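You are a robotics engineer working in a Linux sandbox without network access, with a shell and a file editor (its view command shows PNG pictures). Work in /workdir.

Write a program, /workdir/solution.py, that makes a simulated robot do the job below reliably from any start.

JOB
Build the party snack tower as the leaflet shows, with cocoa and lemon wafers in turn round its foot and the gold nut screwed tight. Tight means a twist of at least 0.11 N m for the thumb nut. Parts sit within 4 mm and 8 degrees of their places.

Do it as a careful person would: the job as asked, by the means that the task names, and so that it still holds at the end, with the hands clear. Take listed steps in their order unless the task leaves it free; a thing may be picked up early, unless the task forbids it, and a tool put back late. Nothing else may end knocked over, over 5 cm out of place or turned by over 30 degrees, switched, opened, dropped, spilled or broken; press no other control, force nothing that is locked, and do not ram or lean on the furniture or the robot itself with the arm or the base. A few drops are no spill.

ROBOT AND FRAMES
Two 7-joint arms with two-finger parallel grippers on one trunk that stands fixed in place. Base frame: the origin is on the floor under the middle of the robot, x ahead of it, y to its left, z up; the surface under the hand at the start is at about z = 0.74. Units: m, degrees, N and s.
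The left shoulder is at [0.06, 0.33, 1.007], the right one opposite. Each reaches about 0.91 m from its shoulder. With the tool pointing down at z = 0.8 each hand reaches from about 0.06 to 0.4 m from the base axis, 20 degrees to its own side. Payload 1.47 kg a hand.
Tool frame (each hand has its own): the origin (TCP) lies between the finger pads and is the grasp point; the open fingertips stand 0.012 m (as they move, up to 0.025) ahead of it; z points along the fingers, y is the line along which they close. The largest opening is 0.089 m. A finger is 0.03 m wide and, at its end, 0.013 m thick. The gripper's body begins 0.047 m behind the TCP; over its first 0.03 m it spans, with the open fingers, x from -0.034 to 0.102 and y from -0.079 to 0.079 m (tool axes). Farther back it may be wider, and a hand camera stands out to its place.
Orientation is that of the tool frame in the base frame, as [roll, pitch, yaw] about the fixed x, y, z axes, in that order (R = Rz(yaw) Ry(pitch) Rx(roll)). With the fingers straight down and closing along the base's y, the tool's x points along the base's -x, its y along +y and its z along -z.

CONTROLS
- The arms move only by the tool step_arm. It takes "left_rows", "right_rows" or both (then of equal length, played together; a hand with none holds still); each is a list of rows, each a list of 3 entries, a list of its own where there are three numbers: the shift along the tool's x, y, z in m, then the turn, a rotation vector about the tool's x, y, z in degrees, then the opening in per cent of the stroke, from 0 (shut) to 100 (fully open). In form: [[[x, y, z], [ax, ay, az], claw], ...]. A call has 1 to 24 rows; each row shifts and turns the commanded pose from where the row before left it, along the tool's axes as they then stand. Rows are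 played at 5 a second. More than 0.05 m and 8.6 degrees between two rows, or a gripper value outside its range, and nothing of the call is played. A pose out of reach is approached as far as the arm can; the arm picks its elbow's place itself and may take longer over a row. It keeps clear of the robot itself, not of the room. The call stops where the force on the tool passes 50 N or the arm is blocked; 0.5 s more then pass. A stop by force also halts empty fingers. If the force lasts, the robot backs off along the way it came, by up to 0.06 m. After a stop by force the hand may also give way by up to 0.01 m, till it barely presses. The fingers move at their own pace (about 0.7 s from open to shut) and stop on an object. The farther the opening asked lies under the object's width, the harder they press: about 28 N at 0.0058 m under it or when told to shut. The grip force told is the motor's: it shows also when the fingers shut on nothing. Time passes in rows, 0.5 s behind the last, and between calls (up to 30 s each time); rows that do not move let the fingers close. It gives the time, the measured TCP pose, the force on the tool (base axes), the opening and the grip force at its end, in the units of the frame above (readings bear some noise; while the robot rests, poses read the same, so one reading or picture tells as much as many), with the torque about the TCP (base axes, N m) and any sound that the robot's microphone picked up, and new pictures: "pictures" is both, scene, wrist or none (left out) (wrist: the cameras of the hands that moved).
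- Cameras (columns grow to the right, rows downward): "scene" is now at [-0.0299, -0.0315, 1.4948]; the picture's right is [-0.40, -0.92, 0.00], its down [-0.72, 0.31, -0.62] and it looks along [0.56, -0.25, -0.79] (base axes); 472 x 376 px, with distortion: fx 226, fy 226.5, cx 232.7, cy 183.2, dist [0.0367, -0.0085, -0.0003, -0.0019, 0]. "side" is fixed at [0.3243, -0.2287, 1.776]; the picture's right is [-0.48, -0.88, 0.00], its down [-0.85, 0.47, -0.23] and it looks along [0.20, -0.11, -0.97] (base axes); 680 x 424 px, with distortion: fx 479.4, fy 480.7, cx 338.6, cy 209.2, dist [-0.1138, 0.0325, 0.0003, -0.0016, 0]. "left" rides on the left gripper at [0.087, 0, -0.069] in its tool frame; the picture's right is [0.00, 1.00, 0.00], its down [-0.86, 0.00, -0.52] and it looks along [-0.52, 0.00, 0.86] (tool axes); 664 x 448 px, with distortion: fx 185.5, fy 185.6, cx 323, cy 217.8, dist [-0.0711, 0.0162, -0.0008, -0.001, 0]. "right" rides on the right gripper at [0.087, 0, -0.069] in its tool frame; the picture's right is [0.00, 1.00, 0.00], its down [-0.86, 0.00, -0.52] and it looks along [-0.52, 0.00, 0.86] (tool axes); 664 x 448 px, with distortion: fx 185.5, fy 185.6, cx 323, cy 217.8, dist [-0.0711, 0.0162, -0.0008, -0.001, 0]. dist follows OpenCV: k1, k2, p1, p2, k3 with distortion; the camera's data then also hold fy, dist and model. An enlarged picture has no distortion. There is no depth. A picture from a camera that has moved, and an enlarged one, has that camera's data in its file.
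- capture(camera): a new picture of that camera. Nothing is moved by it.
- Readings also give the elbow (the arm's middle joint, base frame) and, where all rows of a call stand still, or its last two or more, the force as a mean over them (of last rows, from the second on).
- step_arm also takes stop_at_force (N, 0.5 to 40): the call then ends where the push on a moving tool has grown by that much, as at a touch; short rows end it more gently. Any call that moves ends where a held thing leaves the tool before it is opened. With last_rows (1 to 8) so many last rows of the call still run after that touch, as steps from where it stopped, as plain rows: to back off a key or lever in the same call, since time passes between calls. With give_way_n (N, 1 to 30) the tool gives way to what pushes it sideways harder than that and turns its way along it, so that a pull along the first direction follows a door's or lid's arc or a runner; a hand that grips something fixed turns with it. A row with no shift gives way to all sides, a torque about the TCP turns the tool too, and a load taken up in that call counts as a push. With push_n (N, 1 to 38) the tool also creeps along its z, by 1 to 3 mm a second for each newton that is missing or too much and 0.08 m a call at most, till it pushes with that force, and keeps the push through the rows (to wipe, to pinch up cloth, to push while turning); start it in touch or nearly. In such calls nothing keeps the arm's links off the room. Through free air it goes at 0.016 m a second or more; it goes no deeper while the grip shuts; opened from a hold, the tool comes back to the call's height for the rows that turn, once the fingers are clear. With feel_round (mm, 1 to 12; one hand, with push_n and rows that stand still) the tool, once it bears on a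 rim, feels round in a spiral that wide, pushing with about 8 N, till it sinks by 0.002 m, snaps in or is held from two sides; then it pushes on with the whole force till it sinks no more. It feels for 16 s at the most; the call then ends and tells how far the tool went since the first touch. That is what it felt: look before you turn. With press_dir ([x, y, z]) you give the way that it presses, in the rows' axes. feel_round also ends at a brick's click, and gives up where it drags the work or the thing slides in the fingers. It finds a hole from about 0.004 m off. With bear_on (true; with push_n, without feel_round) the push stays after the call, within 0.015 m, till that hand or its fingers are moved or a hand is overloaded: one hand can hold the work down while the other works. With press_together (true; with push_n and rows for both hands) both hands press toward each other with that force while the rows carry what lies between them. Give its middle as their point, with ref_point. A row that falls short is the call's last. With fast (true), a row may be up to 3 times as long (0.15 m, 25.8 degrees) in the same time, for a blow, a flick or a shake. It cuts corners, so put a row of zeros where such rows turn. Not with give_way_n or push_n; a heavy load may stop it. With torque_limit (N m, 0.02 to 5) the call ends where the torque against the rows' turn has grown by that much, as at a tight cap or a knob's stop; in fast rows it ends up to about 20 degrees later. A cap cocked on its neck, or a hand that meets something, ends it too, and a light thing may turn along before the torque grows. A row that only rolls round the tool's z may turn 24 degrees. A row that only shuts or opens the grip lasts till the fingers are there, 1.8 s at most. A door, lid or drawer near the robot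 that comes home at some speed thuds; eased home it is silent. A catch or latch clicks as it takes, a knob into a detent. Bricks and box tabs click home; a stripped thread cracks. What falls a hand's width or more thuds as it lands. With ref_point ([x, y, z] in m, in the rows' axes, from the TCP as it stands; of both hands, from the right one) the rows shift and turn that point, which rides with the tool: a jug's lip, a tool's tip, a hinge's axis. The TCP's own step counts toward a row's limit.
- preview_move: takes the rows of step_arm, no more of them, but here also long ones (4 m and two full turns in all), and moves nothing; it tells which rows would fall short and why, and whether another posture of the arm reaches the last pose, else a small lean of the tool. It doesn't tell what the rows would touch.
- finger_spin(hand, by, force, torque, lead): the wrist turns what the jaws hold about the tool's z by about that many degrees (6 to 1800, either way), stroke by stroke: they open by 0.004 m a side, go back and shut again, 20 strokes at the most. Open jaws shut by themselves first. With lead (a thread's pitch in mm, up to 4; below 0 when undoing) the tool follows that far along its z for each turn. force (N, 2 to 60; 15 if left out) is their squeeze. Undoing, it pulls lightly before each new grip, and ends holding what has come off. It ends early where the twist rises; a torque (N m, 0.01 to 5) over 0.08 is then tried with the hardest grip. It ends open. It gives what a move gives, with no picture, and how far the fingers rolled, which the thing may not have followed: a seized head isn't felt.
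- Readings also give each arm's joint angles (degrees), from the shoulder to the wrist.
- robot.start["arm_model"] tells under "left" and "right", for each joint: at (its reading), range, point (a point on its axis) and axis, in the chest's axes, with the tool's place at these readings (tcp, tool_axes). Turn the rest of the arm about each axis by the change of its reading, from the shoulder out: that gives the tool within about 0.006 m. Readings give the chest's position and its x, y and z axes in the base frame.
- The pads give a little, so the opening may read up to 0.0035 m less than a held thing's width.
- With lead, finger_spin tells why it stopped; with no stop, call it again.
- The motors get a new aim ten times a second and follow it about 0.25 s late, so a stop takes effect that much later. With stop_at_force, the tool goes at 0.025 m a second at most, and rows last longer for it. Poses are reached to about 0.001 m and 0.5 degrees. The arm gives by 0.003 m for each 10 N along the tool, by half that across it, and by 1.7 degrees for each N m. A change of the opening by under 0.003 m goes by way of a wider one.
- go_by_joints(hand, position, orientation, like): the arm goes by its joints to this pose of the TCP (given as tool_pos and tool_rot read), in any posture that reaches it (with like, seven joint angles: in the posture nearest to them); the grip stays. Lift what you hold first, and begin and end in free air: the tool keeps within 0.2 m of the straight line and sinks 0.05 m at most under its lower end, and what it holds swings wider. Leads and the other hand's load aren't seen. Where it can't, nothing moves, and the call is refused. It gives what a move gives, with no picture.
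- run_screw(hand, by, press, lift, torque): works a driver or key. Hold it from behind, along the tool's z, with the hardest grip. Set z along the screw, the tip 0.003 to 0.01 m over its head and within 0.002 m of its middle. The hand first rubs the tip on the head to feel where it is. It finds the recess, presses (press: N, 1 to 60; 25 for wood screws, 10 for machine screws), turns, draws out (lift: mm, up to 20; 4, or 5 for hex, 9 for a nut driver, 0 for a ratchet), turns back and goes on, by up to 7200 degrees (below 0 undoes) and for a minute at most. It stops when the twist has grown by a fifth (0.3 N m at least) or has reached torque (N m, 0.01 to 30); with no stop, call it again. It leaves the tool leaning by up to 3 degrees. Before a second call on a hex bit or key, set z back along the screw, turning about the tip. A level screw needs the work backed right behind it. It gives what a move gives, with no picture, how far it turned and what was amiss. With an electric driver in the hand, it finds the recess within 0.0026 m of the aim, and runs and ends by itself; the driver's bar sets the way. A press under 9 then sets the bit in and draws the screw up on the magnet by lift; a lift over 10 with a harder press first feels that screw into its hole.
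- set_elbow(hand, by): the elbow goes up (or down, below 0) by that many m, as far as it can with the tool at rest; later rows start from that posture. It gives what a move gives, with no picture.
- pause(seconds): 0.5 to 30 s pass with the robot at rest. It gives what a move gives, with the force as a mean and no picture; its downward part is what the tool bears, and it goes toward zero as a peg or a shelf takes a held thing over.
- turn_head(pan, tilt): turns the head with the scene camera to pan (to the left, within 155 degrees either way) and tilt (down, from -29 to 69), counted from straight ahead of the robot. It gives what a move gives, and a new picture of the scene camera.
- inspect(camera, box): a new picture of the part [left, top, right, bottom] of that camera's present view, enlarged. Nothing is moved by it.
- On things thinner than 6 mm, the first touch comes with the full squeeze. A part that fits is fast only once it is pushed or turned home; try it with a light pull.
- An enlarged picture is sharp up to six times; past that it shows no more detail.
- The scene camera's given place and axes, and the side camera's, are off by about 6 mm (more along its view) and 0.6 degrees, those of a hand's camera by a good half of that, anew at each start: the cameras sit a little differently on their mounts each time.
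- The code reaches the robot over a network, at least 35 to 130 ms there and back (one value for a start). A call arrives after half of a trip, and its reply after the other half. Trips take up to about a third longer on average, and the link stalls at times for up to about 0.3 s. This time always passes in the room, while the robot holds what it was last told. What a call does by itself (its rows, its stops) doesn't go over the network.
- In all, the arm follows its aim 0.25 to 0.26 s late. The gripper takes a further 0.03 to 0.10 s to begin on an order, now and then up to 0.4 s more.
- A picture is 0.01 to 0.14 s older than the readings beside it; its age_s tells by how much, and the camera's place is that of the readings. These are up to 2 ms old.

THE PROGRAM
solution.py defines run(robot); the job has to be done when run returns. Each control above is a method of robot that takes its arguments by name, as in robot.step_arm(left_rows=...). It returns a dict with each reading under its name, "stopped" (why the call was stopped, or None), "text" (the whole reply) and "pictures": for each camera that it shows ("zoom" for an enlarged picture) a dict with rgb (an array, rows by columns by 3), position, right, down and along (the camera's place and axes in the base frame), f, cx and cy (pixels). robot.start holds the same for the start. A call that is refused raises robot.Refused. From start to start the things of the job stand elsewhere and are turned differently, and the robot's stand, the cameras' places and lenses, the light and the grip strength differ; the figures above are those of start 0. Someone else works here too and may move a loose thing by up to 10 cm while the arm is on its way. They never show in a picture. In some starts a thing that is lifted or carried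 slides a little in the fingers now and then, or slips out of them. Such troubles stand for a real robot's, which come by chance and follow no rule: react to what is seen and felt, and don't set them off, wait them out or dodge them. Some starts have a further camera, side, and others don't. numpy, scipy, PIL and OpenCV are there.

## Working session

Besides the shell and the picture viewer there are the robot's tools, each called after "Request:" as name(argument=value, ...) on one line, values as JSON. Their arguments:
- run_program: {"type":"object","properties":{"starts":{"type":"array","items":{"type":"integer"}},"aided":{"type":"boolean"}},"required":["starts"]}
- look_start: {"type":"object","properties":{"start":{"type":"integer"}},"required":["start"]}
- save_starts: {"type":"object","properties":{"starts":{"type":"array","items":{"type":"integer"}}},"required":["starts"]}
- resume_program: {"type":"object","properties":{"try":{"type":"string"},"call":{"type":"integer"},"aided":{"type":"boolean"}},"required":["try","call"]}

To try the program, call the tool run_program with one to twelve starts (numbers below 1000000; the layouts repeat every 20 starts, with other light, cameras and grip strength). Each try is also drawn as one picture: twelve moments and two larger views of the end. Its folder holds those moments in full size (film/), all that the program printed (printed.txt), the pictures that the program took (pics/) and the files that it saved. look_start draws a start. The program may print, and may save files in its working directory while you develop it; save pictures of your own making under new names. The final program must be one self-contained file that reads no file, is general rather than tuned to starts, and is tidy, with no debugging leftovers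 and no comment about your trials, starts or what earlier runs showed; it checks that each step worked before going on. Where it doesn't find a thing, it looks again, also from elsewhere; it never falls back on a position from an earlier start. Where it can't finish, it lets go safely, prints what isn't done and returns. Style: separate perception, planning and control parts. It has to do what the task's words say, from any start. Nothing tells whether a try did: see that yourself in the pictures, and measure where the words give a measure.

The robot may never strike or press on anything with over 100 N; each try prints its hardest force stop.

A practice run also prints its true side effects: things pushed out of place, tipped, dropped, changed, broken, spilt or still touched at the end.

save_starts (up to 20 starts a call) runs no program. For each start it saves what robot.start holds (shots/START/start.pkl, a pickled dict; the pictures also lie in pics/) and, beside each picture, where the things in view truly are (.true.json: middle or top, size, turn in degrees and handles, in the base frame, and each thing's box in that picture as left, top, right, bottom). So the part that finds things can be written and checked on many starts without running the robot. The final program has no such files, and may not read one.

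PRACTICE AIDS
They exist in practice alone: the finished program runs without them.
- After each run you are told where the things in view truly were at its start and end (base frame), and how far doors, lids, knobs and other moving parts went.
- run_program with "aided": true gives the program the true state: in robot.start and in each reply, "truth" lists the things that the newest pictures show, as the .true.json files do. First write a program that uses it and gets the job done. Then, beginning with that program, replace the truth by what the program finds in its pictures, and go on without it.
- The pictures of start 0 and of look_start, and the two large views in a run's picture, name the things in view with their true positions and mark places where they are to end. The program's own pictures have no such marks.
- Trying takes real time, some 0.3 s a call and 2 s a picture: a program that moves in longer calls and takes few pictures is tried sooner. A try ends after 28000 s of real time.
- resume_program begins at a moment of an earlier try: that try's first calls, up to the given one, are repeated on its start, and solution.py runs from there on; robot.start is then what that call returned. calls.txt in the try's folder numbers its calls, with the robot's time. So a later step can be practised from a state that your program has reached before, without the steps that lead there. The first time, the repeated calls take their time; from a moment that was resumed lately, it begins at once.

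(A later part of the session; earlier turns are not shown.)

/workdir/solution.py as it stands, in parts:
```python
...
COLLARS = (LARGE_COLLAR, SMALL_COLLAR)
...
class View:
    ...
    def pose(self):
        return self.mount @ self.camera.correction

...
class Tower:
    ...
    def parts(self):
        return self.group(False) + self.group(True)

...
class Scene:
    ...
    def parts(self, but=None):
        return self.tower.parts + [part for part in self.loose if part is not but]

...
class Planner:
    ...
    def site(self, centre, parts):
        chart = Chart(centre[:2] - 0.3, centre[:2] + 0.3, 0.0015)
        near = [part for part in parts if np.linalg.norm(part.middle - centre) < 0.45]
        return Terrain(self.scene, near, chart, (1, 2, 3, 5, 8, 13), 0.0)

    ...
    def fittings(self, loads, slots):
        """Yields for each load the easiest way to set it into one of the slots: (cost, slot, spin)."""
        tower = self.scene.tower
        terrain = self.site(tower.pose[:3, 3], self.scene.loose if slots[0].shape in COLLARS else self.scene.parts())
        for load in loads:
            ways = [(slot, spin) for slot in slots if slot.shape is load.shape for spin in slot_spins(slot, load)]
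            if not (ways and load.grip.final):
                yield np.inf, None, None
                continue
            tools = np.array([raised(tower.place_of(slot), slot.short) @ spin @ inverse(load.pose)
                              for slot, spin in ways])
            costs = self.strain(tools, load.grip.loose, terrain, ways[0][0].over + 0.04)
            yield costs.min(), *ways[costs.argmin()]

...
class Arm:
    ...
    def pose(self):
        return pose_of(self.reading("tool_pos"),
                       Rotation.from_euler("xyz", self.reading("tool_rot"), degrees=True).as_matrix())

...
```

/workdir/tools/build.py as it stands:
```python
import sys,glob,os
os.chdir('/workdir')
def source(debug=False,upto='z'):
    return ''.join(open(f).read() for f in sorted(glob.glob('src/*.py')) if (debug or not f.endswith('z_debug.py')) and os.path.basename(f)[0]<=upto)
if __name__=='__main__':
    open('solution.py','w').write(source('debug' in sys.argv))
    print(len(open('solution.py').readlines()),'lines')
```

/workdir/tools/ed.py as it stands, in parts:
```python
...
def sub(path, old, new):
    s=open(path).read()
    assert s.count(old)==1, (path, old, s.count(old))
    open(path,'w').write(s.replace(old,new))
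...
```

```bash
cd /workdir && cat src/e_control.py src/z_debug.py
```

```text
# ======================================================================================================
# Control
# ======================================================================================================

class Arm:
    """One arm with its gripper and its camera."""
    STROKE = 0.0888

    def __init__(self, robot, side):
        self.robot, self.side, self.readings = robot, side, dict(robot.start)
        self.kinematics, self.camera = Kinematics(robot.start, side), Camera()
        self.lens = robot.start["pictures"][side]
        self.mount = inverse(self.pose) @ camera_pose(self.lens)
        self.aim, self.width, self.load = self.pose, self.STROKE, None

    def call(self, control, **arguments):
        try:
            reply = getattr(self.robot, control)(**arguments)
        except self.robot.Refused as refusal:
            self.aim = self.pose
            raise Mishap(f"{control} was refused: {refusal}") from refusal
        self.readings.update(reply)
        return reply

    def reading(self, name):
        return self.readings[f"{self.side}_{name}"]

    @property
    def pose(self):
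        return pose_of(self.reading("tool_pos"),
                       Rotation.from_euler("xyz", self.reading("tool_rot"), degrees=True).as_matrix())

    def holds(self, width):
        return max(0.0012, width - 0.006) < self.reading("opening") < width + 0.006

    def check_load(self):
        if self.load is not None and self.reading("opening") < max(0.0012, self.load.grip.width / 2):
            name, self.load = self.load.shape.name, None
            raise Mishap(f"the {name} has slipped out of the fingers")

    def play(self, path, **options):
        """Plays one row for each pose of the path; tells whether the arm went all the way."""
        for first in range(0, len(path), 24):
            rows = []
            for pose in path[first:first + 24]:
                rows.append([(inverse(self.aim) @ pose)[:3, 3].tolist(), rotation_between(self.aim, pose).tolist(),
                             float(np.clip(100 * self.width / self.STROKE, 0, 100))])
                self.aim = pose
            stopped = self.call("step_arm", **{f"{self.side}_rows": rows}, pictures="none", **options)["stopped"]
            if stopped or "push_n" in options or distance(self.aim, self.pose) > 0.006:
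                self.aim = self.pose
            self.check_load()
            if stopped:
                return False
        return True

    def glide(self, goal, stride=0.012, **options):
        """Goes along a straight line; tells whether the arm got there."""
        count = int(max(distance(self.aim, goal) / stride, np.linalg.norm(rotation_between(self.aim, goal)) / 4)) + 1
        return self.play([blend(self.aim, goal, (k + 1) / count) for k in range(count)], **options)

    def feel_to(self, goal, force=6, stride=0.005):
        """Goes slowly along a straight line and stops at a touch; tells whether the arm got there."""
        return self.glide(goal, stride, stop_at_force=force)

    def rest(self):
        """Lets the arm come to rest, and counts the next move from where it then is."""
        self.call("pause", seconds=0.5)
        self.aim = self.pose
        self.check_load()

    def settle(self, goal):
        """Takes out what is left of the tool's error at a goal close by."""
        for _ in range(2):
            self.rest()
            if np.linalg.norm((self.aim - goal)[:2, 3]) < 0.0008:
                break
            self.glide(goal, 0.002)

    def swing(self, goal, splits=2):
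        """Goes by the joints; a way that is refused as a whole is gone in halves."""
        joints = self.kinematics.solve(goal[None])[0]
        angles = Rotation.from_matrix(goal[:3, :3]).as_euler("xyz", degrees=True)
        try:
            stopped = self.call("go_by_joints", hand=self.side, position=goal[:3, 3].tolist(),
                                orientation=angles.tolist(), like=np.degrees(joints[0]).tolist())["stopped"]
        except Mishap:
            if not splits:
                raise
            middle = self.kinematics.forward((self.kinematics.solve(self.pose[None])[0] + joints) / 2)[0][0]
            self.swing(middle, splits - 1)
            self.swing(goal, splits - 1)
            return
        self.aim = self.pose if stopped else goal
        self.check_load()
        if stopped:
            raise Mishap(f"the arm stopped on its way: {stopped}")

    def spin(self, degrees, opening):
        """Spins what the fingers hold down a thread, and leaves them open; tells whether the twist rose."""
        stopped = self.call("finger_spin", hand=self.side, by=degrees, lead=THREAD_PITCH, torque=0.07)["stopped"]
        self.aim, self.width = self.pose, opening
        return bool(stopped)

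    def unwind(self, goal):
        """Rolls the hand back towards the middle of the wrist's range, on the axis of a goal close by."""
        roll = (self.reading("joint angles")[6] + 30) * np.sign(self.kinematics.axes[6] @ self.kinematics.tool[:3, 2])
        start = goal @ turn(Z, heading(inverse(goal) @ self.aim))
        self.play([start @ turn(Z, -angle) for angle in np.linspace(0, roll, 2 + int(abs(roll) / 8))])

    def twist(self):
        """The torque with which the fingers turn what they hold clockwise, seen from above."""
        self.call("pause", seconds=0.5)
        return self.reading("ft_torque")[2]

    def set_fingers(self, width):
        if width != self.width:
            self.width = width
            self.play([self.aim])

    def let_go(self):
        width, self.load = self.load.grip.loose, None
        self.set_fingers(width)

    def look(self, points):
        """A view, enlarged as far as it still holds the points."""
        self.rest()
        size = np.array(self.lens["rgb"].shape[1::-1])
        local = carry(inverse(self.pose @ self.mount), points)
        pixels = self.lens["f"] * local[:, :2] / np.maximum(local[:, 2:], 0.02) + [self.lens["cx"], self.lens["cy"]]
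        low, high = pixels.min(0).clip(0, size), pixels.max(0).clip(0, size)
        half = size * np.clip(((high - low + 20) / size).max(), 0.42, 0.7) / 2
        middle = ((low + high) / 2).clip(half, size - half)
        box = [int(value) for value in np.r_[middle - half, middle + half]]
        picture = self.call("inspect", camera=self.side, box=box)["pictures"]["zoom"]
        return View(picture, self.camera, Part(hand_model(round(1000 * self.reading("opening")))[0], self.pose))


# ---------------- development only ----------------
import pickle, time, os, traceback, json
class D:
    n = 0; log = None; views = []; b = None; t = 0
CFG = json.load(open('/workdir/dev/cfg.json'))
SH = {s.name: s for s in SOUGHT + (BASE,)}
def say(*a): print(*a, file=D.log, flush=True)
def pp(p): return '(%.1f %.1f %.1f y%.1f t%.1f)' % (*(1000 * p[:3, 3]), heading(p), tilt(p))
def mm(v): return '[' + ' '.join('%.1f' % (1000 * x) for x in v) + ']'
def dg(v): return '[' + ' '.join('%.1f' % x for x in v) + ']'
def wrap(owner, name):
    def deco(f):
        old = getattr(owner, name) if owner else globals()[name]
        new = lambda *a, **k: f(old, *a, **k)
        setattr(owner, name, new) if owner else globals().__setitem__(name, new)
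    return deco
@wrap(Arm, 'call')
def _(old, self, control, **k):
    try: r = old(self, control, **k)
    except Mishap as m: say('REFUSED', str(m)[:150], np.round(k.get('like', 0)), self.reading('joint angles')); raise
    D.n += 1; D.t = r.get('time', D.t)
    extra = ' | '.join(l[:110] for l in r['text'].split('\n') if not l.startswith(('left_', 'right_', 'chest', 'head', 'time', 'right joints', 'left joints')) and 'as was asked' not in l)
    if control != 'inspect':
        say('  #%d t%.0f %s%s z%.4f e%s r%s F%s Tz%.2f w%.4f %s%s' % (D.n, D.t, control[:5], len(k.get('right_rows', [])) or '', self.pose[2, 3], mm((self.pose - (self.aim if control != 'go_by_joints' else shift(*k['position'])))[:3, 3]), dg(rotation_between(self.aim, self.pose)) if control != 'go_by_joints' else '', self.reading('wrist_force'), self.reading('ft_torque')[2], self.reading('opening'), 'J7 %.0f ' % self.reading('joint angles')[6] * (control == 'finger_spin') + 'STOP ' * bool(r['stopped']), extra))
    else: D.pic = r['pictures']['zoom']
    return r
@wrap(Arm, 'look')
def _(old, self, points):
    v = old(self, points); v.rgb = D.pic['rgb']; v.n = D.n
    ok, buf = cv2.imencode('.png', v.rgb)
    pickle.dump(dict(n=D.n, png=buf, pic={k: x for k, x in D.pic.items() if k != 'rgb'}, tool=self.pose, opening=self.reading('opening'), state=state(D.b, False)), open('v/%04d.pkl' % D.n, 'wb'))
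    say('  look #%d f%.0f' % (D.n, v.focal)); return v
def overlay(views, parts, tag):
    for v in views:
        im = cv2.resize(v.rgb, None, fx=1.5, fy=1.5, interpolation=cv2.INTER_CUBIC); keep, v.load = v.load, []
        for t in traces(parts + keep, [v], []):
            for u in t.pixels: cv2.circle(im, (int((u[0] * 1.5 + .25) * 16), int((u[1] * 1.5 + .25) * 16)), 13, (0, 255, 0), -1, cv2.LINE_AA, 4)
        v.load = keep
        cv2.imwrite('o/%04d_%s.jpg' % (v.n, tag), im[..., ::-1], [1, 88])
def sc(x): return '--' if x is None else '%d' % (100 * x)
@wrap(None, 'fit_guesses')
def _(old, shape, *a, **k):
    f = old(shape, *a, **k); say('   fits', shape.name, ' '.join(sc(x) for x, _ in f[:9]), pp(f[0][1].pose) if f else ''); return f
@wrap(None, 'calibrate')
def _(old, cam, base, views, others):
    old(cam, base, views, others); say('CAL', len(views), mm(cam.correction[:3, 3]), np.round(rotation_between(np.eye(4), cam.correction), 2), pp(base.pose))
@wrap(None, 'follow_load')
def _(old, load, view, others):
    before = load.pose; s = old(load, view, others); m = np.zeros((1, 3))
    say('   load', sc(s), 'moved', mm((carry(load.pose, m) - carry(before, m))[0]), dg(rotation_between(inverse(before), inverse(load.pose)))); return s
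@wrap(Tower, 'follow')
def _(old, self, views, others):
    before = self.pose.copy(); s = old(self, views, others)
    say('   tower', sc(s), pp(self.pose), 'moved', mm((self.pose - before)[:3, 3]), 'lean', dg(rotation_between(np.eye(4), self.lean))); return s
@wrap(Scene, 'follow_tower')
def _(old, self, views):
    r = old(self, views); overlay(views[-1:], self.tower.parts, 'tower'); return r
@wrap(Scene, 'follow')
def _(old, self, part, views):
    before = part.middle; s = old(self, part, views); D.line.append('%s:%s(%.1f)' % (part.shape.name[:3], sc(s), 1000 * np.linalg.norm(part.middle - before))); return s
@wrap(Scene, 'check')
def _(old, self, parts, views):
    D.line = []; r = old(self, parts, views); say('   check', ' '.join(D.line))
    if len(views) == 1: overlay(views, self.parts(), 'check')
    return r
@wrap(Scene, 'take_stock')
def _(old, self, views, wanted, fallen=False):
    t = time.process_time(); r = old(self, views, wanted, fallen); say('STOCK missing', [s.name for s in SOUGHT if len(self.having(s)) < wanted.count(s)], '%.0fs' % (time.process_time() - t)); overlay(views, self.parts(), 'stock'); return r
@wrap(Scene, 'seek')
def _(old, self, shape, count, views, fallen):
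    r = old(self, shape, count, views, fallen)
    if fallen: say('FOUND', shape.name, *[pp(p.pose) + sc(x) for x, p in r], len(views))
    return r
@wrap(Scene, 'examine')
def _(old, self, slot, views):
    p, ok = old(self, slot, views)
    if p is not None:
        e = inverse(self.tower.place_of(slot)) @ p.pose; m = slot.shape.middle
        say('EXAM', slot.shape.name, ok, mm(carry(e, m[None])[0] - m), 'tilt %.1f' % tilt(e))
    else: say('EXAM', slot.shape.name, 'not seen')
    return p, ok
@wrap(Builder, 'pick')
def _(old, self, part, tool, load):
    say('PICK', part.shape.name, pp(part.pose), 'tool', pp(tool), 'w', load.grip.width, load.grip.final); return old(self, part, tool, load)
@wrap(Planner, 'lay_by')
def _(old, self, load, slots):
    t = time.process_time(); r = old(self, load, slots); say('LAY', pp(r), '%.0fs' % (time.process_time() - t)); return r
@wrap(Planner, 'raking')
def _(old, self, part):
    tool, way = old(self, part); say('RAKE', part.shape.name, pp(tool), mm(way)); return tool, way
@wrap(Builder, 'line_up')
def _(old, self, slots):
    slot, seat = old(self, slots); say('SEAT', pp(seat), 'tool', pp(seat @ inverse(self.arm.load.pose))); return slot, seat
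for _name in ('insert', 'lower_round_wafers'):
    @wrap(Builder, _name)
    def _(old, self, slot, seat):
        n = D.n; r = old(self, slot, seat); say('INSERT', slot.shape.name, r, 'calls', D.n - n, mm((inverse(seat) @ self.arm.pose @ self.arm.load.pose)[:3, 3])); return r
def state(b, full=True):
    s, a = b.scene, b.arm; slots = sum(b.steps, []); L = a.load
    d = dict(n=D.n, table=s.table, pose=s.tower.pose.copy(), lean=s.tower.lean, filled=[slots.index(x) for x in s.tower.filled], loose=[(p.shape.name, p.pose) for p in s.loose], corr=a.camera.correction, wood=a.camera.wood, width=a.width, aim=a.aim, unsure=b.unsure, tight=b.tight,
             load=L and (L.shape.name, L.pose, L.origin, GRIPS[L.shape].index(L.grip), L.tries))
    if full: d.update(bare=np.packbits(s.bare), backdrop=s.backdrop.astype(np.float16), readings={k: v for k, v in a.readings.items() if k not in ('pictures',)})
    return d
def restore(b, d):
    s, a = b.scene, b.arm; slots = sum(b.steps, [])
    s.table, s.tower.pose, s.tower.lean, s.tower.filled = d['table'], d['pose'], d['lean'], [slots[i] for i in d['filled']]
    s.loose = [Part(SH[n], p) for n, p in d['loose']]; a.camera.correction, a.camera.wood, a.width, a.aim, b.unsure, b.tight = d['corr'], d['wood'], d['width'], d['aim'], d['unsure'], d['tight']
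    a.load = None
    if d['load']:
        n, pose, origin, g, tries = d['load']; a.load = Load(Part(SH[n], origin), np.eye(4), GRIPS[SH[n]][g]); a.load.pose, a.load.tries = pose, tries
    if 'bare' in d:
        s.bare = np.unpackbits(d['bare'])[:s.bare.size].reshape(s.bare.shape) > 0; s.backdrop = d['backdrop'].astype(np.float32); a.readings = d['readings']
@wrap(Builder, 'advance')
def _(old, self, step):
    pickle.dump(state(self), open('s/%04d.pkl' % D.n, 'wb')); say('STATE', D.n, 't%.0f' % D.t)
    try: old(self, step)
    except Mishap as m: say('MISHAP #%d' % D.n, m); raise
@wrap(Builder, 'travel')
def _(old, self, goal):
    arm = self.arm; todo = CFG.get('drop', {})
    if arm.load is not None and todo.get(arm.load.shape.name, 0) > 0:
        todo[arm.load.shape.name] -= 1; rng = np.random.default_rng(int(1e6 * abs(self.scene.tower.pose[0, 3])) + D.n)
        share = max(0, rng.uniform(-0.4, 0.7)); h = rng.uniform(0.05, 0.1) if not share else rng.uniform(0.115, 0.14)
        say('DROPTEST', arm.load.shape.name, '%.2f %.2f' % (h, share))
        self.rise(h)
        if share: old(self, arm.kinematics.first_reached([shift(*k * share * (goal - arm.aim)[:2, 3]) @ arm.aim for k in (1, .5, 0)]))
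        L, arm.load = arm.load, None
        arm.set_fingers(L.grip.wide + 0.01); arm.set_fingers(0); arm.load = L; arm.check_load()
    return old(self, goal)
def run(robot):
    D.log = open('log.txt', 'w')
    for d in 'vos': os.makedirs(d, exist_ok=True)
    resumed = robot.start['time'] > 1
    if resumed: robot.start = pickle.load(open('/workdir/runs/%s/start.pkl' % CFG['run'], 'rb'))
    pickle.dump(dict(robot.start), open('start.pkl', 'wb'))
    D.b = b = Builder(robot)
    try:
        try:
            if resumed:
                restore(b, pickle.load(open('/workdir/runs/%s/s/%04d.pkl' % (CFG['run'], CFG['call']), 'rb'))); D.n = CFG['call']
                for f in sorted(os.listdir('/workdir/runs/%s/v' % CFG['run']))[:12]:
                    d = pickle.load(open('/workdir/runs/%s/v/%s' % (CFG['run'], f), 'rb'))
                    b.scene.first_views.append(View(dict(d['pic'], rgb=cv2.imdecode(d['png'], 1)), b.arm.camera, Part(hand_model(round(1000 * d['opening']))[0], d['tool'])))
            else: b.survey()
            pickle.dump(state(b), open('s/%04d.pkl' % D.n, 'wb'))
            if CFG.get('exp'): exec(open('/workdir/dev/' + CFG['exp']).read(), dict(globals(), b=b)); return say('END')
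            if 'steps' in CFG:
                for step in b.steps[:CFG['steps']]: b.build(step)
            else: b.finish()
        except Mishap as m: print('Giving up', m); say('GIVEUP', m)
        b.withdraw()
        b.report() if CFG.get('steps', 99) > 8 else 0
    except Exception:
        say(traceback.format_exc()); print(traceback.format_exc()[-400:])
    say('END t%.0f' % D.t)
```

```bash
cd /workdir && cat src/f_job.py
```

```text
# ======================================================================================================
# The job
# ======================================================================================================

PARKED = shift(0.3, 0.3, 1.08) @ pointing_down(90)
FIRST_LOOKOUTS = [(0.42, -0.2), (0.42, 0.05), (0.42, -0.5), (0.62, -0.2), (0.62, 0.05), (0.62, -0.5)]
# Places to look from, counted from the base: the usual ones, then others for what those do not show.
LOOKOUTS = [(0, 0.22), (0.2, 0.22), (0.2, -0.02), (0.2, -0.26), (0.2, -0.48), (0, -0.48), (0, -0.26), (0, -0.02)]
SPARE_LOOKOUTS = [(0.1, 0.1), (0.1, -0.14), (0.1, -0.37), (0.1, -0.62), (0.3, -0.4), (0.3, -0.14), (-0.1, -0.3),
                  (-0.1, 0.1)]
# Shifts along the tool's x and y with which a part that does not go in is tried again; x is the less sure.
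PECKS = np.array([(0, 0), (2, 0), (-2, 0), (0, 2), (0, -2), (4, 0), (-4, 0), (2, 2), (2, -2), (-2, -2), (-2, 2),
                  (-6, 0), (6, 0)]) / 1000
# The twist in N m to which the nut is tightened, with a good margin over what the job asks.
TIGHT = 0.2
PATIENCE = 8


def box(centre, low, high):
    """The corners of a box, given from a centre."""
    return centre + np.array(list(itertools.product(*zip(low, high))))


class Builder:
    """Carries out the leaflet's steps with the right arm, and checks each one."""

    def __init__(self, robot):
        self.arm, self.idle_arm = Arm(robot, "right"), Arm(robot, "left")
        self.scene, self.steps = Scene(), leaflet_steps()
        self.planner = Planner(self.arm.kinematics, self.scene)
        self.unsure, self.tight, self.vain_searches, self.rakes = False, False, 0, 0

    def open_slots(self, slots=None):
        return [slot for slot in slots or itertools.chain(*self.steps) if slot not in self.scene.tower.filled]

    def wanted(self):
        return [HOLDER] + [slot.shape for slot in self.open_slots()]

    # ---- Moving and looking ----

    def travel(self, goal):
        arm = self.arm
        way = self.planner.route(arm.aim, goal, hand_points(arm.reading("opening"), arm.load))
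        if distance(way[0], arm.aim) > 0.001 and not arm.glide(way[0]):
            raise Mishap("the hand was held back on its way up")
        for pose in way[1:]:
            arm.swing(pose)
        if distance(way[-1], goal) > 0.001 and not arm.feel_to(goal, 8):
            raise Mishap("the hand met something on its way down")

    def rise(self, height):
        """Lifts the hand straight up, by the height or as far as it reaches."""
        lifts = [raised(self.arm.aim, lift) for lift in np.linspace(height, 0, 8)]
        self.arm.glide(self.arm.kinematics.first_reached(lifts), 0.008)

    def view_from(self, lookout, points):
        """A view of the points from a tool pose in free air, with the fingers opened out of the way."""
        self.travel(lookout)
        self.arm.set_fingers(Arm.STROKE)
        return self.arm.look(points)

    def overlook(self, spot):
        """A view of the table round a spot, from high above it."""
        spot, tool = np.r_[spot, self.scene.table], pointing_down(180, 20)
        tool = shift(*spot + 0.38 * Z - (tool @ self.arm.mount)[:3, 3]) @ tool
        inward = unit((self.arm.kinematics.shoulder - spot) * [1, 1, 0])
        lookout = self.arm.kinematics.first_reached([shift(*0.02 * k * inward) @ tool for k in range(20)])
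        return self.view_from(lookout, box(spot, (-0.2, -0.36, 0), (0.29, 0.36, 0)))

    def circle(self, spot, height, aside=0.0, top=0.1):
        """Views of a spot of the table, up to the top, from each side that the hand can get to at the height."""
        centre, views = np.r_[spot[:2], self.scene.table], []
        points = box(centre, (-0.1, -0.1, 0), (0.1, 0.1, top))
        for yaw in (60, 180, 300) if self.arm.aim[1, 0] > 0 else (300, 180, 60):
            lookout = shift(*centre + height * Z) @ pointing_down(yaw) @ shift(aside)
            with contextlib.suppress(Mishap):
                views.append(self.view_from(self.arm.kinematics.first_reached([lookout]), points))
        return views

    def calibrate(self, views):
        base = Part(BASE, self.scene.tower.pose)
        calibrate(self.arm.camera, base, views, self.scene.loose)
        self.scene.tower.pose, self.scene.table = base.pose, base.pose[2, 3]

    def survey(self):
        """Finds the base, calibrates the camera on it, and finds everything else."""
        scene, views = self.scene, []
        self.idle_arm.swing(PARKED)
        for spot in FIRST_LOOKOUTS:
            views.append(self.overlook(spot))
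            if scene.tower.search(views, scene.chart, scene.table, []):
                break
        else:
            raise Mishap("the base is not to be found")
        close = self.circle(scene.tower.pose[:3, 3], 0.235, top=BASE.height)
        views += [self.overlook(scene.tower.pose[:2, 3] + offset) for offset in LOOKOUTS]
        self.calibrate(close + closest_views(views, scene.tower.pose[:3, 3], 5))
        scene.map_table(views)
        scene.take_stock(views, self.wanted())
        self.unsure = bool(scene.missing(self.wanted()))
        if scene.having(POST):
            close += self.circle(scene.tower.pose[:3, 3], 0.13, top=BASE.height)
            self.calibrate(close + closest_views(views, scene.tower.pose[:3, 3], 5))

    def look_round(self, step):
        """Finds again whatever has moved or fallen: first near the hand, then all over the table."""
        scene, views = self.scene, []
        centre, hand = scene.tower.pose[:2, 3], self.arm.pose[:2, 3]
        if np.linalg.norm(hand - centre) < 0.13:
            self.audit(step)
        spots = sorted(centre + LOOKOUTS, key=lambda spot: np.linalg.norm(spot - hand)) + list(centre + SPARE_LOOKOUTS)
        for count, spot in enumerate(spots, 1):
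            views.append(self.overlook(spot))
            if count in (2, 4, 8, 12, 16):
                near = closest_views(views, scene.tower.pose[:3, 3], 3)
                tower_seen = not near or scene.follow_tower(near)
                if self.find_missing(views[-8:]) and tower_seen:
                    break
        else:
            self.vain_searches += 1
        self.unsure = False

    def find_missing(self, views):
        """Seeks what is missing in the views, and looks closer at doubtful finds; tells whether all is found."""
        scene = self.scene
        doubtful = scene.take_stock(views, self.wanted(), fallen=True)
        if doubtful:
            views = views + [view for part in doubtful for view in self.circle(part.middle, 0.22, 0.03)]
            scene.forget(doubtful)
            scene.take_stock(views, self.wanted(), fallen=True)
        return not scene.missing(self.wanted())

    def audit(self, slots):
        """Looks at the tower from all round, and notes which of the slots are filled as they should be."""
        scene, tower = self.scene, self.scene.tower
        top = tower.top - scene.table
        views = self.circle(tower.pose[:3, 3], max(top, 0.17) + 0.06, 0.07, top)
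        if not scene.follow_tower(views):
            raise Mishap("the tower is not to be seen")
        for slot in slots:
            self.note(slot, *scene.examine(slot, views))

    def note(self, slot, part, seated):
        """Books a slot as filled or open; a part that sits badly counts as loose again."""
        scene = self.scene
        scene.tower.filled = [other for other in scene.tower.filled if other is not slot] + [slot] * seated
        if part is not None:
            scene.loose = [other for other in scene.loose if not overlap(other, part)] + [part] * (not seated)

    # ---- Handling ----

    def fetch(self, slots):
        """Takes up a part for one of the slots, or else makes room to take one."""
        parts = [part for part in self.scene.loose if any(part.shape is slot.shape for slot in slots)]
        if not parts:
            raise Mishap(f"no {slots[0].shape.name} is to be found")
        choice = self.planner.direct(parts, slots) or self.planner.indirect(parts)
        if choice:
            self.pick(*choice)
        else:
            self.rake(parts[self.rakes % len(parts)])

    def hover(self, part, tool, opening):
        """Brings the hand over a tool pose at a part, and checks that part and its neighbours from there."""
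        arm, scene = self.arm, self.scene
        top = max(carry(part.pose, part.shape.corners)[:, 2].max() + 0.05, scene.table + 0.135)
        self.travel(arm.kinematics.first_reached([raised(tool, lift)
                                                  for lift in np.linspace(top - tool[2, 3], 0.04, 6)]))
        arm.set_fingers(opening)
        view = arm.look(box(part.middle, (-0.1, -0.1, -0.04), (0.1, 0.1, 0.04)))
        near = [other for other in scene.loose if np.linalg.norm(other.middle - part.middle) < 0.2]
        if not scene.check(near, [view]):
            raise Mishap("things have been moved")

    def pick(self, part, tool, load):
        """Takes the part with the tool pose; where that fails, the part is forgotten and has to be found anew."""
        arm, name = self.arm, part.shape.name
        self.planner.failed.append(tool)
        self.hover(part, tool, load.grip.wide)
        tool, load.origin = part.pose @ inverse(load.pose), part.pose
        if not self.planner.has_room(part, tool, load.grip.wide):
            return
        self.scene.forget([part])
        arm.glide(raised(tool, arm.aim[2, 3] - tool[2, 3]), 0.003)
        if not arm.feel_to(tool) and distance(arm.pose, tool) > 0.004:
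            self.rise(0.1)
            raise Mishap(f"the hand met something on its way to the {name}")
        arm.set_fingers(0)
        if not arm.holds(load.grip.width):
            arm.set_fingers(load.grip.wide)
            self.rise(0.1)
            raise Mishap(f"the {name} was not between the fingers")
        load.pose = shift(*(inverse(arm.pose) @ tool)[:3, 3] * [1, 0, 1]) @ load.pose
        arm.load = load
        self.planner.failed.pop()

    def rake(self, part):
        """Presses a fingertip on a part that leaves no room for the fingers, and draws it into the open."""
        arm = self.arm
        self.rakes += 1
        self.hover(part, self.planner.raking(part)[0], 0)
        tool, way = self.planner.raking(part)
        self.travel(raised(tool, 0.02))
        if not arm.feel_to(raised(tool, -0.006), 3, 0.003):
            arm.glide(shift(*way) @ arm.aim, 0.003, push_n=4)
        self.scene.forget([part])
        self.unsure = True
        self.rise(0.1)

    def look_with_load(self, points):
        """A view of the points and of the load, whose place in the fingers is measured anew."""
        arm = self.arm
        view = arm.look(np.r_[points, carry(arm.pose @ arm.load.pose, arm.load.shape.corners)])
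        follow_load(arm.load, view, self.scene.parts())
        return view

    def put_down(self):
        """Sets the load on a free spot of the table."""
        arm, load = self.arm, self.arm.load
        place = self.planner.lay_by(load, [slot for slot in self.open_slots() if slot.shape is load.shape])
        self.travel(raised(place, 0.04) @ inverse(load.pose))
        self.look_with_load(place[None, :3, 3])
        arm.glide(raised(place, 0.035) @ inverse(load.pose), 0.004)
        arm.feel_to(raised(place, -0.004) @ inverse(load.pose), 4, 0.003)
        arm.let_go()
        self.scene.loose.append(Part(load.shape, place))
        self.rise(0.05)

    def line_up(self, slots):
        """Brings the load just over a slot, measuring the tower on the way; gives the slot and the load's seat."""
        arm, scene, tower, load = self.arm, self.scene, self.scene.tower, self.arm.load
        views = []
        for close in (False, True):
            cost, slot, spin = self.planner.fitting(load, slots)
            if np.isinf(cost):
                raise Mishap(f"there is no room to set the {load.shape.name} in")
            seat = tower.place_of(slot) @ spin
            if close:
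                goal = seat @ shift(0, 0, slot.over) @ inverse(load.pose)
                points = box(seat[:3, 3], (-0.06, -0.06, 0), (0.06, 0.06, 0.03))
            else:
                tool = raised(seat, max(tower.top, scene.table + 0.1) + 0.03 - seat[2, 3]) @ inverse(load.pose)
                back = -unit(tool[:3, 0] * [1, 1, 0])
                goal = arm.kinematics.first_reached([shift(*way * back - drop * Z) @ tool for drop in (0, 0.015)
                                                     for way in (0.08, 0.06, 0.04, 0.02, 0, -0.04)])
                points = box(tower.pose[:3, 3], (-0.1, -0.1, 0), (0.1, 0.1, tower.top - scene.table))
            self.travel(goal)
            views.append(self.look_with_load(points))
            if not scene.follow_tower(views):
                raise Mishap("the tower is not to be seen")
        return slot, tower.place_of(slot) @ spin

    def insert(self, slot, seat):
        """Lowers the load into the slot, trying a little to each side if it meets the rim; tells whether it is in."""
        arm = self.arm
        across = unit(arm.aim[:3, 1] * [1, 1, 0])
        level_axes = np.c_[np.cross(across, Z), across]

        def tool(height, aside=(0, 0)):
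            return shift(*level_axes @ aside) @ seat @ shift(0, 0, height) @ inverse(arm.load.pose)
        height = slot.depth + 0.004
        arm.glide(tool(slot.over), 0.003)
        if not arm.feel_to(tool(height), 5):
            return False
        arm.settle(tool(height))
        for count, aside in enumerate(PECKS):
            if count:
                arm.feel_to(tool(height, aside), 5, 0.001)
            arm.feel_to(tool(-0.002, aside), 5, 0.003)
            height = (inverse(seat) @ arm.pose @ arm.load.pose)[2, 3]
            if height < slot.play:
                return True
            height += 0.004
            arm.glide(raised(arm.aim, 0.004), 0.002)
        return False

    def lower_round_wafers(self, slot, seat):
        """Lowers the large collar, off centre till the inner finger is past the wafers' tops; tells if it went."""
        arm = self.arm
        outward = (seat @ turn(Z, finger_bearing(arm.load)))[:3, 0]

        def tool(height, aside):
            return shift(*aside * outward + height * Z) @ seat @ inverse(arm.load.pose)
        arm.glide(tool(slot.over, 0.0053), 0.003)
        arm.settle(tool(slot.over, 0.0053))
        for height, aside in ((0.055, 0.0053), (0.042, 0.0008)):
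            if not arm.feel_to(tool(height, aside), 3, 0.002):
                arm.glide(raised(arm.aim, 0.001))
                break
        return (inverse(seat) @ arm.pose @ arm.load.pose)[2, 3] < slot.play

    def screw_down(self, seat):
        """Spins the nut down its thread and tightens it; the hand ends open round it. Tells whether it is tight."""
        arm = self.arm
        home, opening, arm.load = seat @ inverse(arm.load.pose), arm.load.grip.wide, None
        for _ in range(6):
            stopped = arm.spin(720, opening)
            lift = 0.0005 if stopped else max(0.0005, arm.pose[2, 3] - home[2, 3] - 0.001)
            arm.unwind(raised(home, lift))
            if stopped and self.tighten(opening):
                return True
        return False

    def tighten(self, opening):
        """Turns the nut in small steps, pressing so that the tower cannot turn along; tells whether it is tight.

        The post and the tier turn along to the end of their play; they are brought back to its middle.
        """
        arm, felt, sunk = self.arm, [0.0, 0.0], 0.0
        arm.set_fingers(0)
        while len(felt) < 30 and np.mean(felt[-2:]) < TIGHT:
            sink = 0.0012 * (arm.reading("wrist_force")[2] < 5 and sunk < 0.006)
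            sunk += sink
            if not arm.play([raised(arm.aim, -sink) @ turn(Z, 4 if felt[-1] < 0.1 else 2)]):
                raise Mishap("the hand was held back at the nut")
            felt.append(arm.twist())
        for _ in range(5):
            arm.play([arm.aim @ turn(Z, -1.2)])
            if arm.twist() < 0.05:
                break
        arm.play([raised(arm.aim, min(sunk, 0.002))])
        arm.play([arm.aim @ turn(Z, -3)])
        arm.set_fingers(opening)
        return np.mean(felt[-2:]) >= TIGHT

    def place(self, slots):
        """Sets the load into one of the slots and checks that it sits there."""
        arm, scene, load = self.arm, self.scene, self.arm.load
        load.tries += 1
        slot, seat = slots[0], scene.tower.place_of(slots[0])
        if not (load.shape is NUT and np.linalg.norm((seat - load.origin)[:2, 3]) < 0.004):
            slot, seat = self.line_up(slots)
            if not (self.lower_round_wafers if load.shape is LARGE_COLLAR else self.insert)(slot, seat):
                self.planner.failed.append(seat @ inverse(load.pose))
                raise Mishap(f"the {load.shape.name} does not go in")
        if load.shape is STAR:
            slot.pose = inverse(scene.tower.pose @ scene.tower.lean) @ seat
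        if load.shape is NUT:
            self.tight = self.screw_down(seat)
        else:
            arm.let_go()
        self.rise(0.11 if load.shape is LARGE_COLLAR else 0.07)
        view = arm.look(box(seat[:3, 3], (-0.09, -0.09, 0), (0.09, 0.09, load.shape.height)))
        scene.tower.filled.append(slot)
        if not (scene.follow_tower([view]) and scene.examine(slot, [view])[1]):
            self.audit([slot])
        if load.shape is NUT and not self.tight:
            self.note(slot, scene.examine(slot, [view])[0], False)
        if slot not in scene.tower.filled:
            raise Mishap(f"the {load.shape.name} does not sit right")

    # ---- The whole job ----

    def advance(self, step):
        """One move towards finishing the step."""
        load, slots = self.arm.load, self.open_slots(step)
        if load is None:
            self.look_round(step) if self.unsure else self.fetch(slots)
        elif load.tries < 2 and np.isfinite(self.planner.fitting(load, slots)[0]):
            self.place(slots)
        else:
            self.put_down()

    def build(self, step):
        """Finishes a step, in spite of a few mishaps."""
        mishaps = 0
        for _ in range(8 * (PATIENCE + len(step))):
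            if not self.open_slots(step):
                return
            try:
                self.advance(step)
            except Mishap as mishap:
                print(f"Mishap: {mishap}.")
                mishaps, self.unsure = mishaps + 1, True
                if mishaps > PATIENCE + len(step) or self.vain_searches > 2:
                    break
        raise Mishap(f"the step with the {step[0].shape.name} does not come off")

    def finish(self):
        """Builds all steps, looks the tower over, and makes good what is then found amiss on top of it."""
        for _ in range(2):
            for step in self.steps:
                self.build(step)
            self.audit(list(itertools.chain(*self.steps[-3:])))
            if not self.open_slots():
                return

    def withdraw(self):
        """Lets go of anything still held and takes the hand clear of the tower."""
        if self.arm.load is not None:
            self.put_down()
        self.overlook(self.scene.tower.pose[:2, 3] + (0, -0.26))

    def report(self):
        missing = collections.Counter(slot.shape.name for slot in self.open_slots())
        undone = [f"{count} x {name} not in place" for name, count in missing.items()]
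        undone += ["nut not tight"] * (not self.tight)
        print("Not done: " + ", ".join(undone) + "." if undone else "The tower is built and its nut is tight.")


def run(robot):
    builder = Builder(robot)
    try:
        builder.survey()
        builder.finish()
    except Mishap as mishap:
        print(f"Giving up: {mishap}.")
    try:
        builder.withdraw()
    except Mishap as mishap:
        print(f"The hand could not be taken clear: {mishap}.")
    builder.report()
```

```bash
cd /workdir && export OMP_NUM_THREADS=1 && cd tools && python3 - <<'E'
from ed import *
sub(P, """        terrain = self.site(tower.pose[:3, 3], self.scene.loose if slots[0].shape in COLLARS else self.scene.parts())
""", """        collar = any(slot.shape in COLLARS for slot in slots)
        terrain = self.site(tower.pose[:3, 3], self.scene.loose if collar else self.scene.parts())
""")
E
cd .. && cat tools/ed.py | head -30 && cat tools/lg.sh tools/cl.sh tools/sm.sh && echo '{}' > dev/cfg.json && python3 tools/build.py debug && python3 -m pyflakes solution.py 2>&1 | head
```

```text
A,B,C,P,K,J,ZD=['/workdir/src/'+n+'.py' for n in 'a_geometry b_shapes c_perception d_planning e_control f_job z_debug'.split()]
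def sub(path, old, new):
    s=open(path).read()
    assert s.count(old)==1, (path, old, s.count(old))
    open(path,'w').write(s.replace(old,new))
def between(path, first, last, new):
    "replaces from the start of `first` up to the start of `last` (None: end of file)"
    s=open(path).read(); assert s.count(first)==1,(first,s.count(first)); a=s.index(first); b=len(s) if last is None else s.index(last,a+1)
    open(path,'w').write(s[:a]+new+s[b:])
#!/bin/bash
# summary of a run's log
for r in "$@"; do echo "== $r"; grep -E '^(CAL|STOCK|PICK|INSERT|EXAM|MISHAP|FOUND|LAY|RAKE|DROPTEST|GIVEUP|END|Trace|NUT|[A-Za-z]*Error)|   load' /workdir/runs/$r/log.txt | sed -E 's/ wafer//; s/^   //' | cut -c1-130; done
#!/bin/bash
# cl.sh RUN FROM TO [N]: log between two patterns without routine lines
awk -v a="$2" -v b="$3" '$0~a{p=1} p{print} p&&$0~b{exit}' /workdir/runs/$1/log.txt | grep -vE '^  (#[0-9]+ t[0-9]+ (pause|go_by|step_[0-9]+) .* w[0-9.]+ $|look)|^STATE' | sed -E 's/ e\[[^]]*\]//; s/ r\[[^]]*\]//; s/ Tz[-0-9.]*//; s/; the commanded pose.*//; s/\(right hand\)//; s/ wafer//; s/mint //' | cut -c1-150 | head -${4:-60}
#!/bin/bash
# sm.sh RUN FROMPATTERN [N]: compact summary from the first line that matches
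awk -v pat="$2" '$0~pat{p=1} p' /workdir/runs/$1/log.txt | grep -E '^(STOCK|PICK|INSERT|EXAM|MISHAP|FOUND|LAY|RAKE|DROPTEST|GIVEUP|END|Trace|NUT)|   load|   tower' | sed -E 's/^   //; s/ \([-0-9. ]+y[-0-9.]+ t[0-9.]+\) (moved|tool)/ \1/; s/ wafer//; s/ moved//; s/mint //' | cut -c1-110 | head -${3:-60} | awk '/^(load|tower)/{printf "%s; ", $0; next} {print}'
1999 lines
python3.13: No module named pyflakes
```

Request:
run_program(starts=[28,30,33,34])

```text
start 28: the program ran to its end; ended at 1465 s after 664 calls; force stops 1, the hardest at 50 N; side effects: none; picture: runs/025_start28/film.png
truly, at the start (base frame, m): tower base middle [0.358, -0.186, 0.757], turned -174.0 degrees; six-sided post middle [0.59, -0.435, 0.831], turned -90.0 degrees; cocoa wafer middle [0.334, -0.328, 0.786], turned 88.0 degrees; lemon wafer middle [0.404, -0.378, 0.786], turned 116.0 degrees; cocoa wafer middle [0.367, -0.455, 0.786], turned -135.0 degrees; lemon wafer middle [0.451, -0.612, 0.786], turned -118.0 degrees; cocoa wafer middle [0.46, -0.332, 0.786], turned 149.0 degrees; lemon wafer middle [0.539, -0.498, 0.786], turned 28.0 degrees; upper tier middle [0.586, -0.315, 0.753], turned -92.0 degrees; mint roll middle [0.642, -0.191, 0.775], turned -8.0 degrees; mint roll middle [0.441, -0.548, 0.775], turned 51.0 degrees; mint roll middle [0.311, -0.423, 0.775], turned 39.0 degrees; mint roll middle [0.484, -0.236, 0.775], turned -100.0 degrees; mint roll middle [0.45, -0.45, 0.775], turned -127.0 degrees; mint roll middle [0.56, -0.219, 0.775], turned -57.0 degrees; large gold collar middle [0.354, 0.007, 0.757], turned -88.0 degrees
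truly, at the end (base frame, m): tower base middle [0.356, -0.186, 0.757], turned -174.0 degrees; six-sided post middle [0.356, -0.186, 0.838], turned -54.0 degrees; cocoa wafer middle [0.351, -0.131, 0.798], turned -174.0 degrees; lemon wafer middle [0.362, -0.24, 0.798], turned 6.0 degrees; cocoa wafer middle [0.406, -0.208, 0.798], turned 66.0 degrees; lemon wafer middle [0.4, -0.154, 0.798], turned -54.0 degrees; cocoa wafer middle [0.312, -0.217, 0.798], turned 125.0 degrees; lemon wafer middle [0.307, -0.165, 0.798], turned 66.0 degrees; upper tier middle [0.356, -0.185, 0.9], turned -54.0 degrees; mint roll middle [0.394, -0.203, 0.927], turned 77.0 degrees; mint roll middle [0.361, -0.227, 0.927], turned -63.0 degrees; mint roll middle [0.317, -0.169, 0.927], turned 16.0 degrees; mint roll middle [0.352, -0.144, 0.927], turned 87.0 degrees; mint roll middle [0.322, -0.211, 0.927], turned 74.0 degrees; mint roll middle [0.389, -0.16, 0.927], turned 114.0 degrees; large gold collar middle [0.356, -0.186, 0.769], turned -26.0 degrees
Mishap: the upper tier was not between the fingers.
Mishap: things have been moved.
The tower is built and its nut is tight.

start 30: the program ran to its end; ended at 2 s after 1 calls; force stops 0; side effects: none; picture: runs/025_start30/film.png
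truly, at the start (base frame, m): tower base middle [0.465, -0.148, 0.757], turned -95.0 degrees; six-sided post middle [0.64, -0.385, 0.831], turned -90.0 degrees; cocoa wafer middle [0.41, -0.513, 0.786], turned -51.0 degrees; lemon wafer middle [0.465, -0.563, 0.786], turned -1.0 degrees; cocoa wafer middle [0.479, -0.304, 0.786], turned -117.0 degrees; lemon wafer middle [0.479, -0.372, 0.786], turned -2.0 degrees; cocoa wafer middle [0.367, -0.407, 0.786], turned 2.0 degrees; lemon wafer middle [0.576, -0.48, 0.786], turned -33.0 degrees; upper tier middle [0.635, -0.255, 0.753], turned -90.0 degrees; mint roll middle [0.38, -0.349, 0.775], turned 31.0 degrees; mint roll middle [0.429, -0.444, 0.775], turned -178.0 degrees; mint roll middle [0.428, -0.277, 0.775], turned 125.0 degrees; mint roll middle [0.659, -0.148, 0.775], turned 131.0 degrees; mint roll middle [0.606, -0.154, 0.775], turned -27.0 degrees; mint roll middle [0.674, -0.551, 0.775], turned -75.0 degrees; large gold collar middle [0.416, 0.043, 0.757], turned 180.0 degrees
truly, at the end (base frame, m): tower base middle [0.465, -0.148, 0.757], turned -95.0 degrees; six-sided post middle [0.64, -0.385, 0.831], turned -90.0 degrees; cocoa wafer middle [0.41, -0.513, 0.786], turned -51.0 degrees; lemon wafer middle [0.465, -0.563, 0.786], turned -1.0 degrees; cocoa wafer middle [0.479, -0.304, 0.786], turned -117.0 degrees; lemon wafer middle [0.479, -0.372, 0.786], turned -2.0 degrees; cocoa wafer middle [0.367, -0.407, 0.786], turned 2.0 degrees; lemon wafer middle [0.576, -0.48, 0.786], turned -33.0 degrees; upper tier middle [0.635, -0.255, 0.753], turned -90.0 degrees; mint roll middle [0.38, -0.349, 0.775], turned 31.0 degrees; mint roll middle [0.429, -0.444, 0.775], turned -178.0 degrees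; mint roll middle [0.428, -0.277, 0.775], turned 125.0 degrees; mint roll middle [0.659, -0.148, 0.775], turned 131.0 degrees; mint roll middle [0.606, -0.154, 0.775], turned -27.0 degrees; mint roll middle [0.674, -0.551, 0.775], turned -75.0 degrees; large gold collar middle [0.416, 0.043, 0.757], turned 180.0 degrees
Giving up there is no clear way through the air
)
                          ~^^^^^^^^^^^^^^
  File "solution.py", line 1973, in _
    return old(self, goal)
  File "solution.py", line 1473, in travel
    way = self.planner.route(arm.aim, goal, hand_points(arm.reading("opening"), arm.load))
  File "solution.py", line 1290, in route
    raise Mishap("there is no clear way through the air")
<run_path>.Mishap: there is no clear way through the air

start 33: the program ran to its end; ended at 1665 s after 724 calls; force stops 0; side effects: none; picture: runs/025_start33/film.png
truly, at the start (base frame, m): tower base middle [0.329, -0.146, 0.757], turned -87.0 degrees; six-sided post middle [0.54, -0.385, 0.831], turned -90.0 degrees; cocoa wafer middle [0.456, -0.47, 0.786], turned 157.0 degrees; lemon wafer middle [0.634, -0.465, 0.786], turned -67.0 degrees; cocoa wafer middle [0.251, -0.29, 0.786], turned 5.0 degrees; lemon wafer middle [0.388, -0.277, 0.786], turned -82.0 degrees; cocoa wafer middle [0.308, -0.295, 0.786], turned 79.0 degrees; lemon wafer middle [0.3, -0.403, 0.786], turned -96.0 degrees; upper tier middle [0.5, -0.258, 0.753], turned -88.0 degrees; mint roll middle [0.442, -0.383, 0.775], turned -175.0 degrees; mint roll middle [0.585, -0.393, 0.775], turned -37.0 degrees; mint roll middle [0.391, -0.405, 0.775], turned 119.0 degrees; mint roll middle [0.479, -0.563, 0.775], turned 10.0 degrees; mint roll middle [0.344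, -0.384, 0.775], turned 94.0 degrees; mint roll middle [0.245, -0.414, 0.775], turned 112.0 degrees; large gold collar middle [0.304, 0.074, 0.757], turned -4.0 degrees
truly, at the end (base frame, m): tower base middle [0.328, -0.145, 0.757], turned -88.0 degrees; six-sided post middle [0.328, -0.145, 0.838], turned -147.0 degrees; cocoa wafer middle [0.357, -0.191, 0.798], turned 32.0 degrees; lemon wafer middle [0.383, -0.143, 0.798], turned -88.0 degrees; cocoa wafer middle [0.274, -0.147, 0.798], turned -88.0 degrees; lemon wafer middle [0.299, -0.099, 0.798], turned -147.0 degrees; cocoa wafer middle [0.353, -0.096, 0.798], turned 152.0 degrees; lemon wafer middle [0.303, -0.192, 0.798], turned -28.0 degrees; upper tier middle [0.328, -0.144, 0.9], turned -27.0 degrees; mint roll middle [0.347, -0.107, 0.927], turned 52.0 degrees; mint roll middle [0.369, -0.142, 0.927], turned -94.0 degrees; mint roll middle [0.308, -0.181, 0.927], turned 33.0 degrees; mint roll middle [0.287, -0.147, 0.927], turned 87.0 degrees; mint roll middle [0.306, -0.109, 0.927], turned 23.0 degrees; mint roll middle [0.351, -0.18, 0.927], turned -124.0 degrees; large gold collar middle [0.328, -0.145, 0.769], turned -124.0 degrees
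Mishap: things have been moved.
Mishap: things have been moved.
The tower is built and its nut is tight.

start 34: the program ran to its end; ended at 1141 s after 589 calls; force stops 0; side effects: none; picture: runs/025_start34/film.png
truly, at the start (base frame, m): tower base middle [0.395, -0.145, 0.757], turned -90.0 degrees; six-sided post middle [0.59, -0.385, 0.831], turned -90.0 degrees; cocoa wafer middle [0.365, -0.273, 0.786], turned -24.0 degrees; lemon wafer middle [0.418, -0.346, 0.786], turned 33.0 degrees; cocoa wafer middle [0.274, -0.172, 0.786], turned 95.0 degrees; lemon wafer middle [0.513, -0.559, 0.786], turned -74.0 degrees; cocoa wafer middle [0.452, -0.419, 0.786], turned -121.0 degrees; lemon wafer middle [0.444, -0.496, 0.786], turned -121.0 degrees; upper tier middle [0.578, -0.235, 0.753], turned -94.0 degrees; mint roll middle [0.466, -0.269, 0.775], turned -65.0 degrees; mint roll middle [0.271, -0.014, 0.775], turned -165.0 degrees; mint roll middle [0.543, -0.363, 0.775], turned 147.0 degrees; mint roll middle [0.369, -0.36, 0.775], turned 95.0 degrees; mint roll middle [0.517, -0.426, 0.775], turned -59.0 degrees; mint roll middle [0.587, -0.52, 0.775], turned -35.0 degrees; large gold collar middle [0.388, 0.047, 0.757], turned -98.0 degrees
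truly, at the end (base frame, m): tower base middle [0.394, -0.144, 0.757], turned -90.0 degrees; six-sided post middle [0.394, -0.144, 0.838], turned -90.0 degrees; cocoa wafer middle [0.34, -0.145, 0.798], turned 90.0 degrees; lemon wafer middle [0.367, -0.191, 0.798], turned -30.0 degrees; cocoa wafer middle [0.42, -0.192, 0.798], turned 30.0 degrees; lemon wafer middle [0.367, -0.097, 0.798], turned 30.0 degrees; cocoa wafer middle [0.421, -0.096, 0.798], turned 149.0 degrees; lemon wafer middle [0.448, -0.144, 0.798], turned -90.0 degrees; upper tier middle [0.394, -0.143, 0.9], turned -91.0 degrees; mint roll middle [0.352, -0.142, 0.927], turned -157.0 degrees; mint roll middle [0.415, -0.18, 0.927], turned 134.0 degrees; mint roll middle [0.372, -0.18, 0.927], turned 31.0 degrees; mint roll middle [0.416, -0.108, 0.927], turned -22.0 degrees; mint roll middle [0.373, -0.107, 0.927], turned 31.0 degrees; mint roll middle [0.435, -0.143, 0.927], turned -98.0 degrees; large gold collar middle [0.394, -0.144, 0.769], turned -70.0 degrees
The tower is built and its nut is tight.
```

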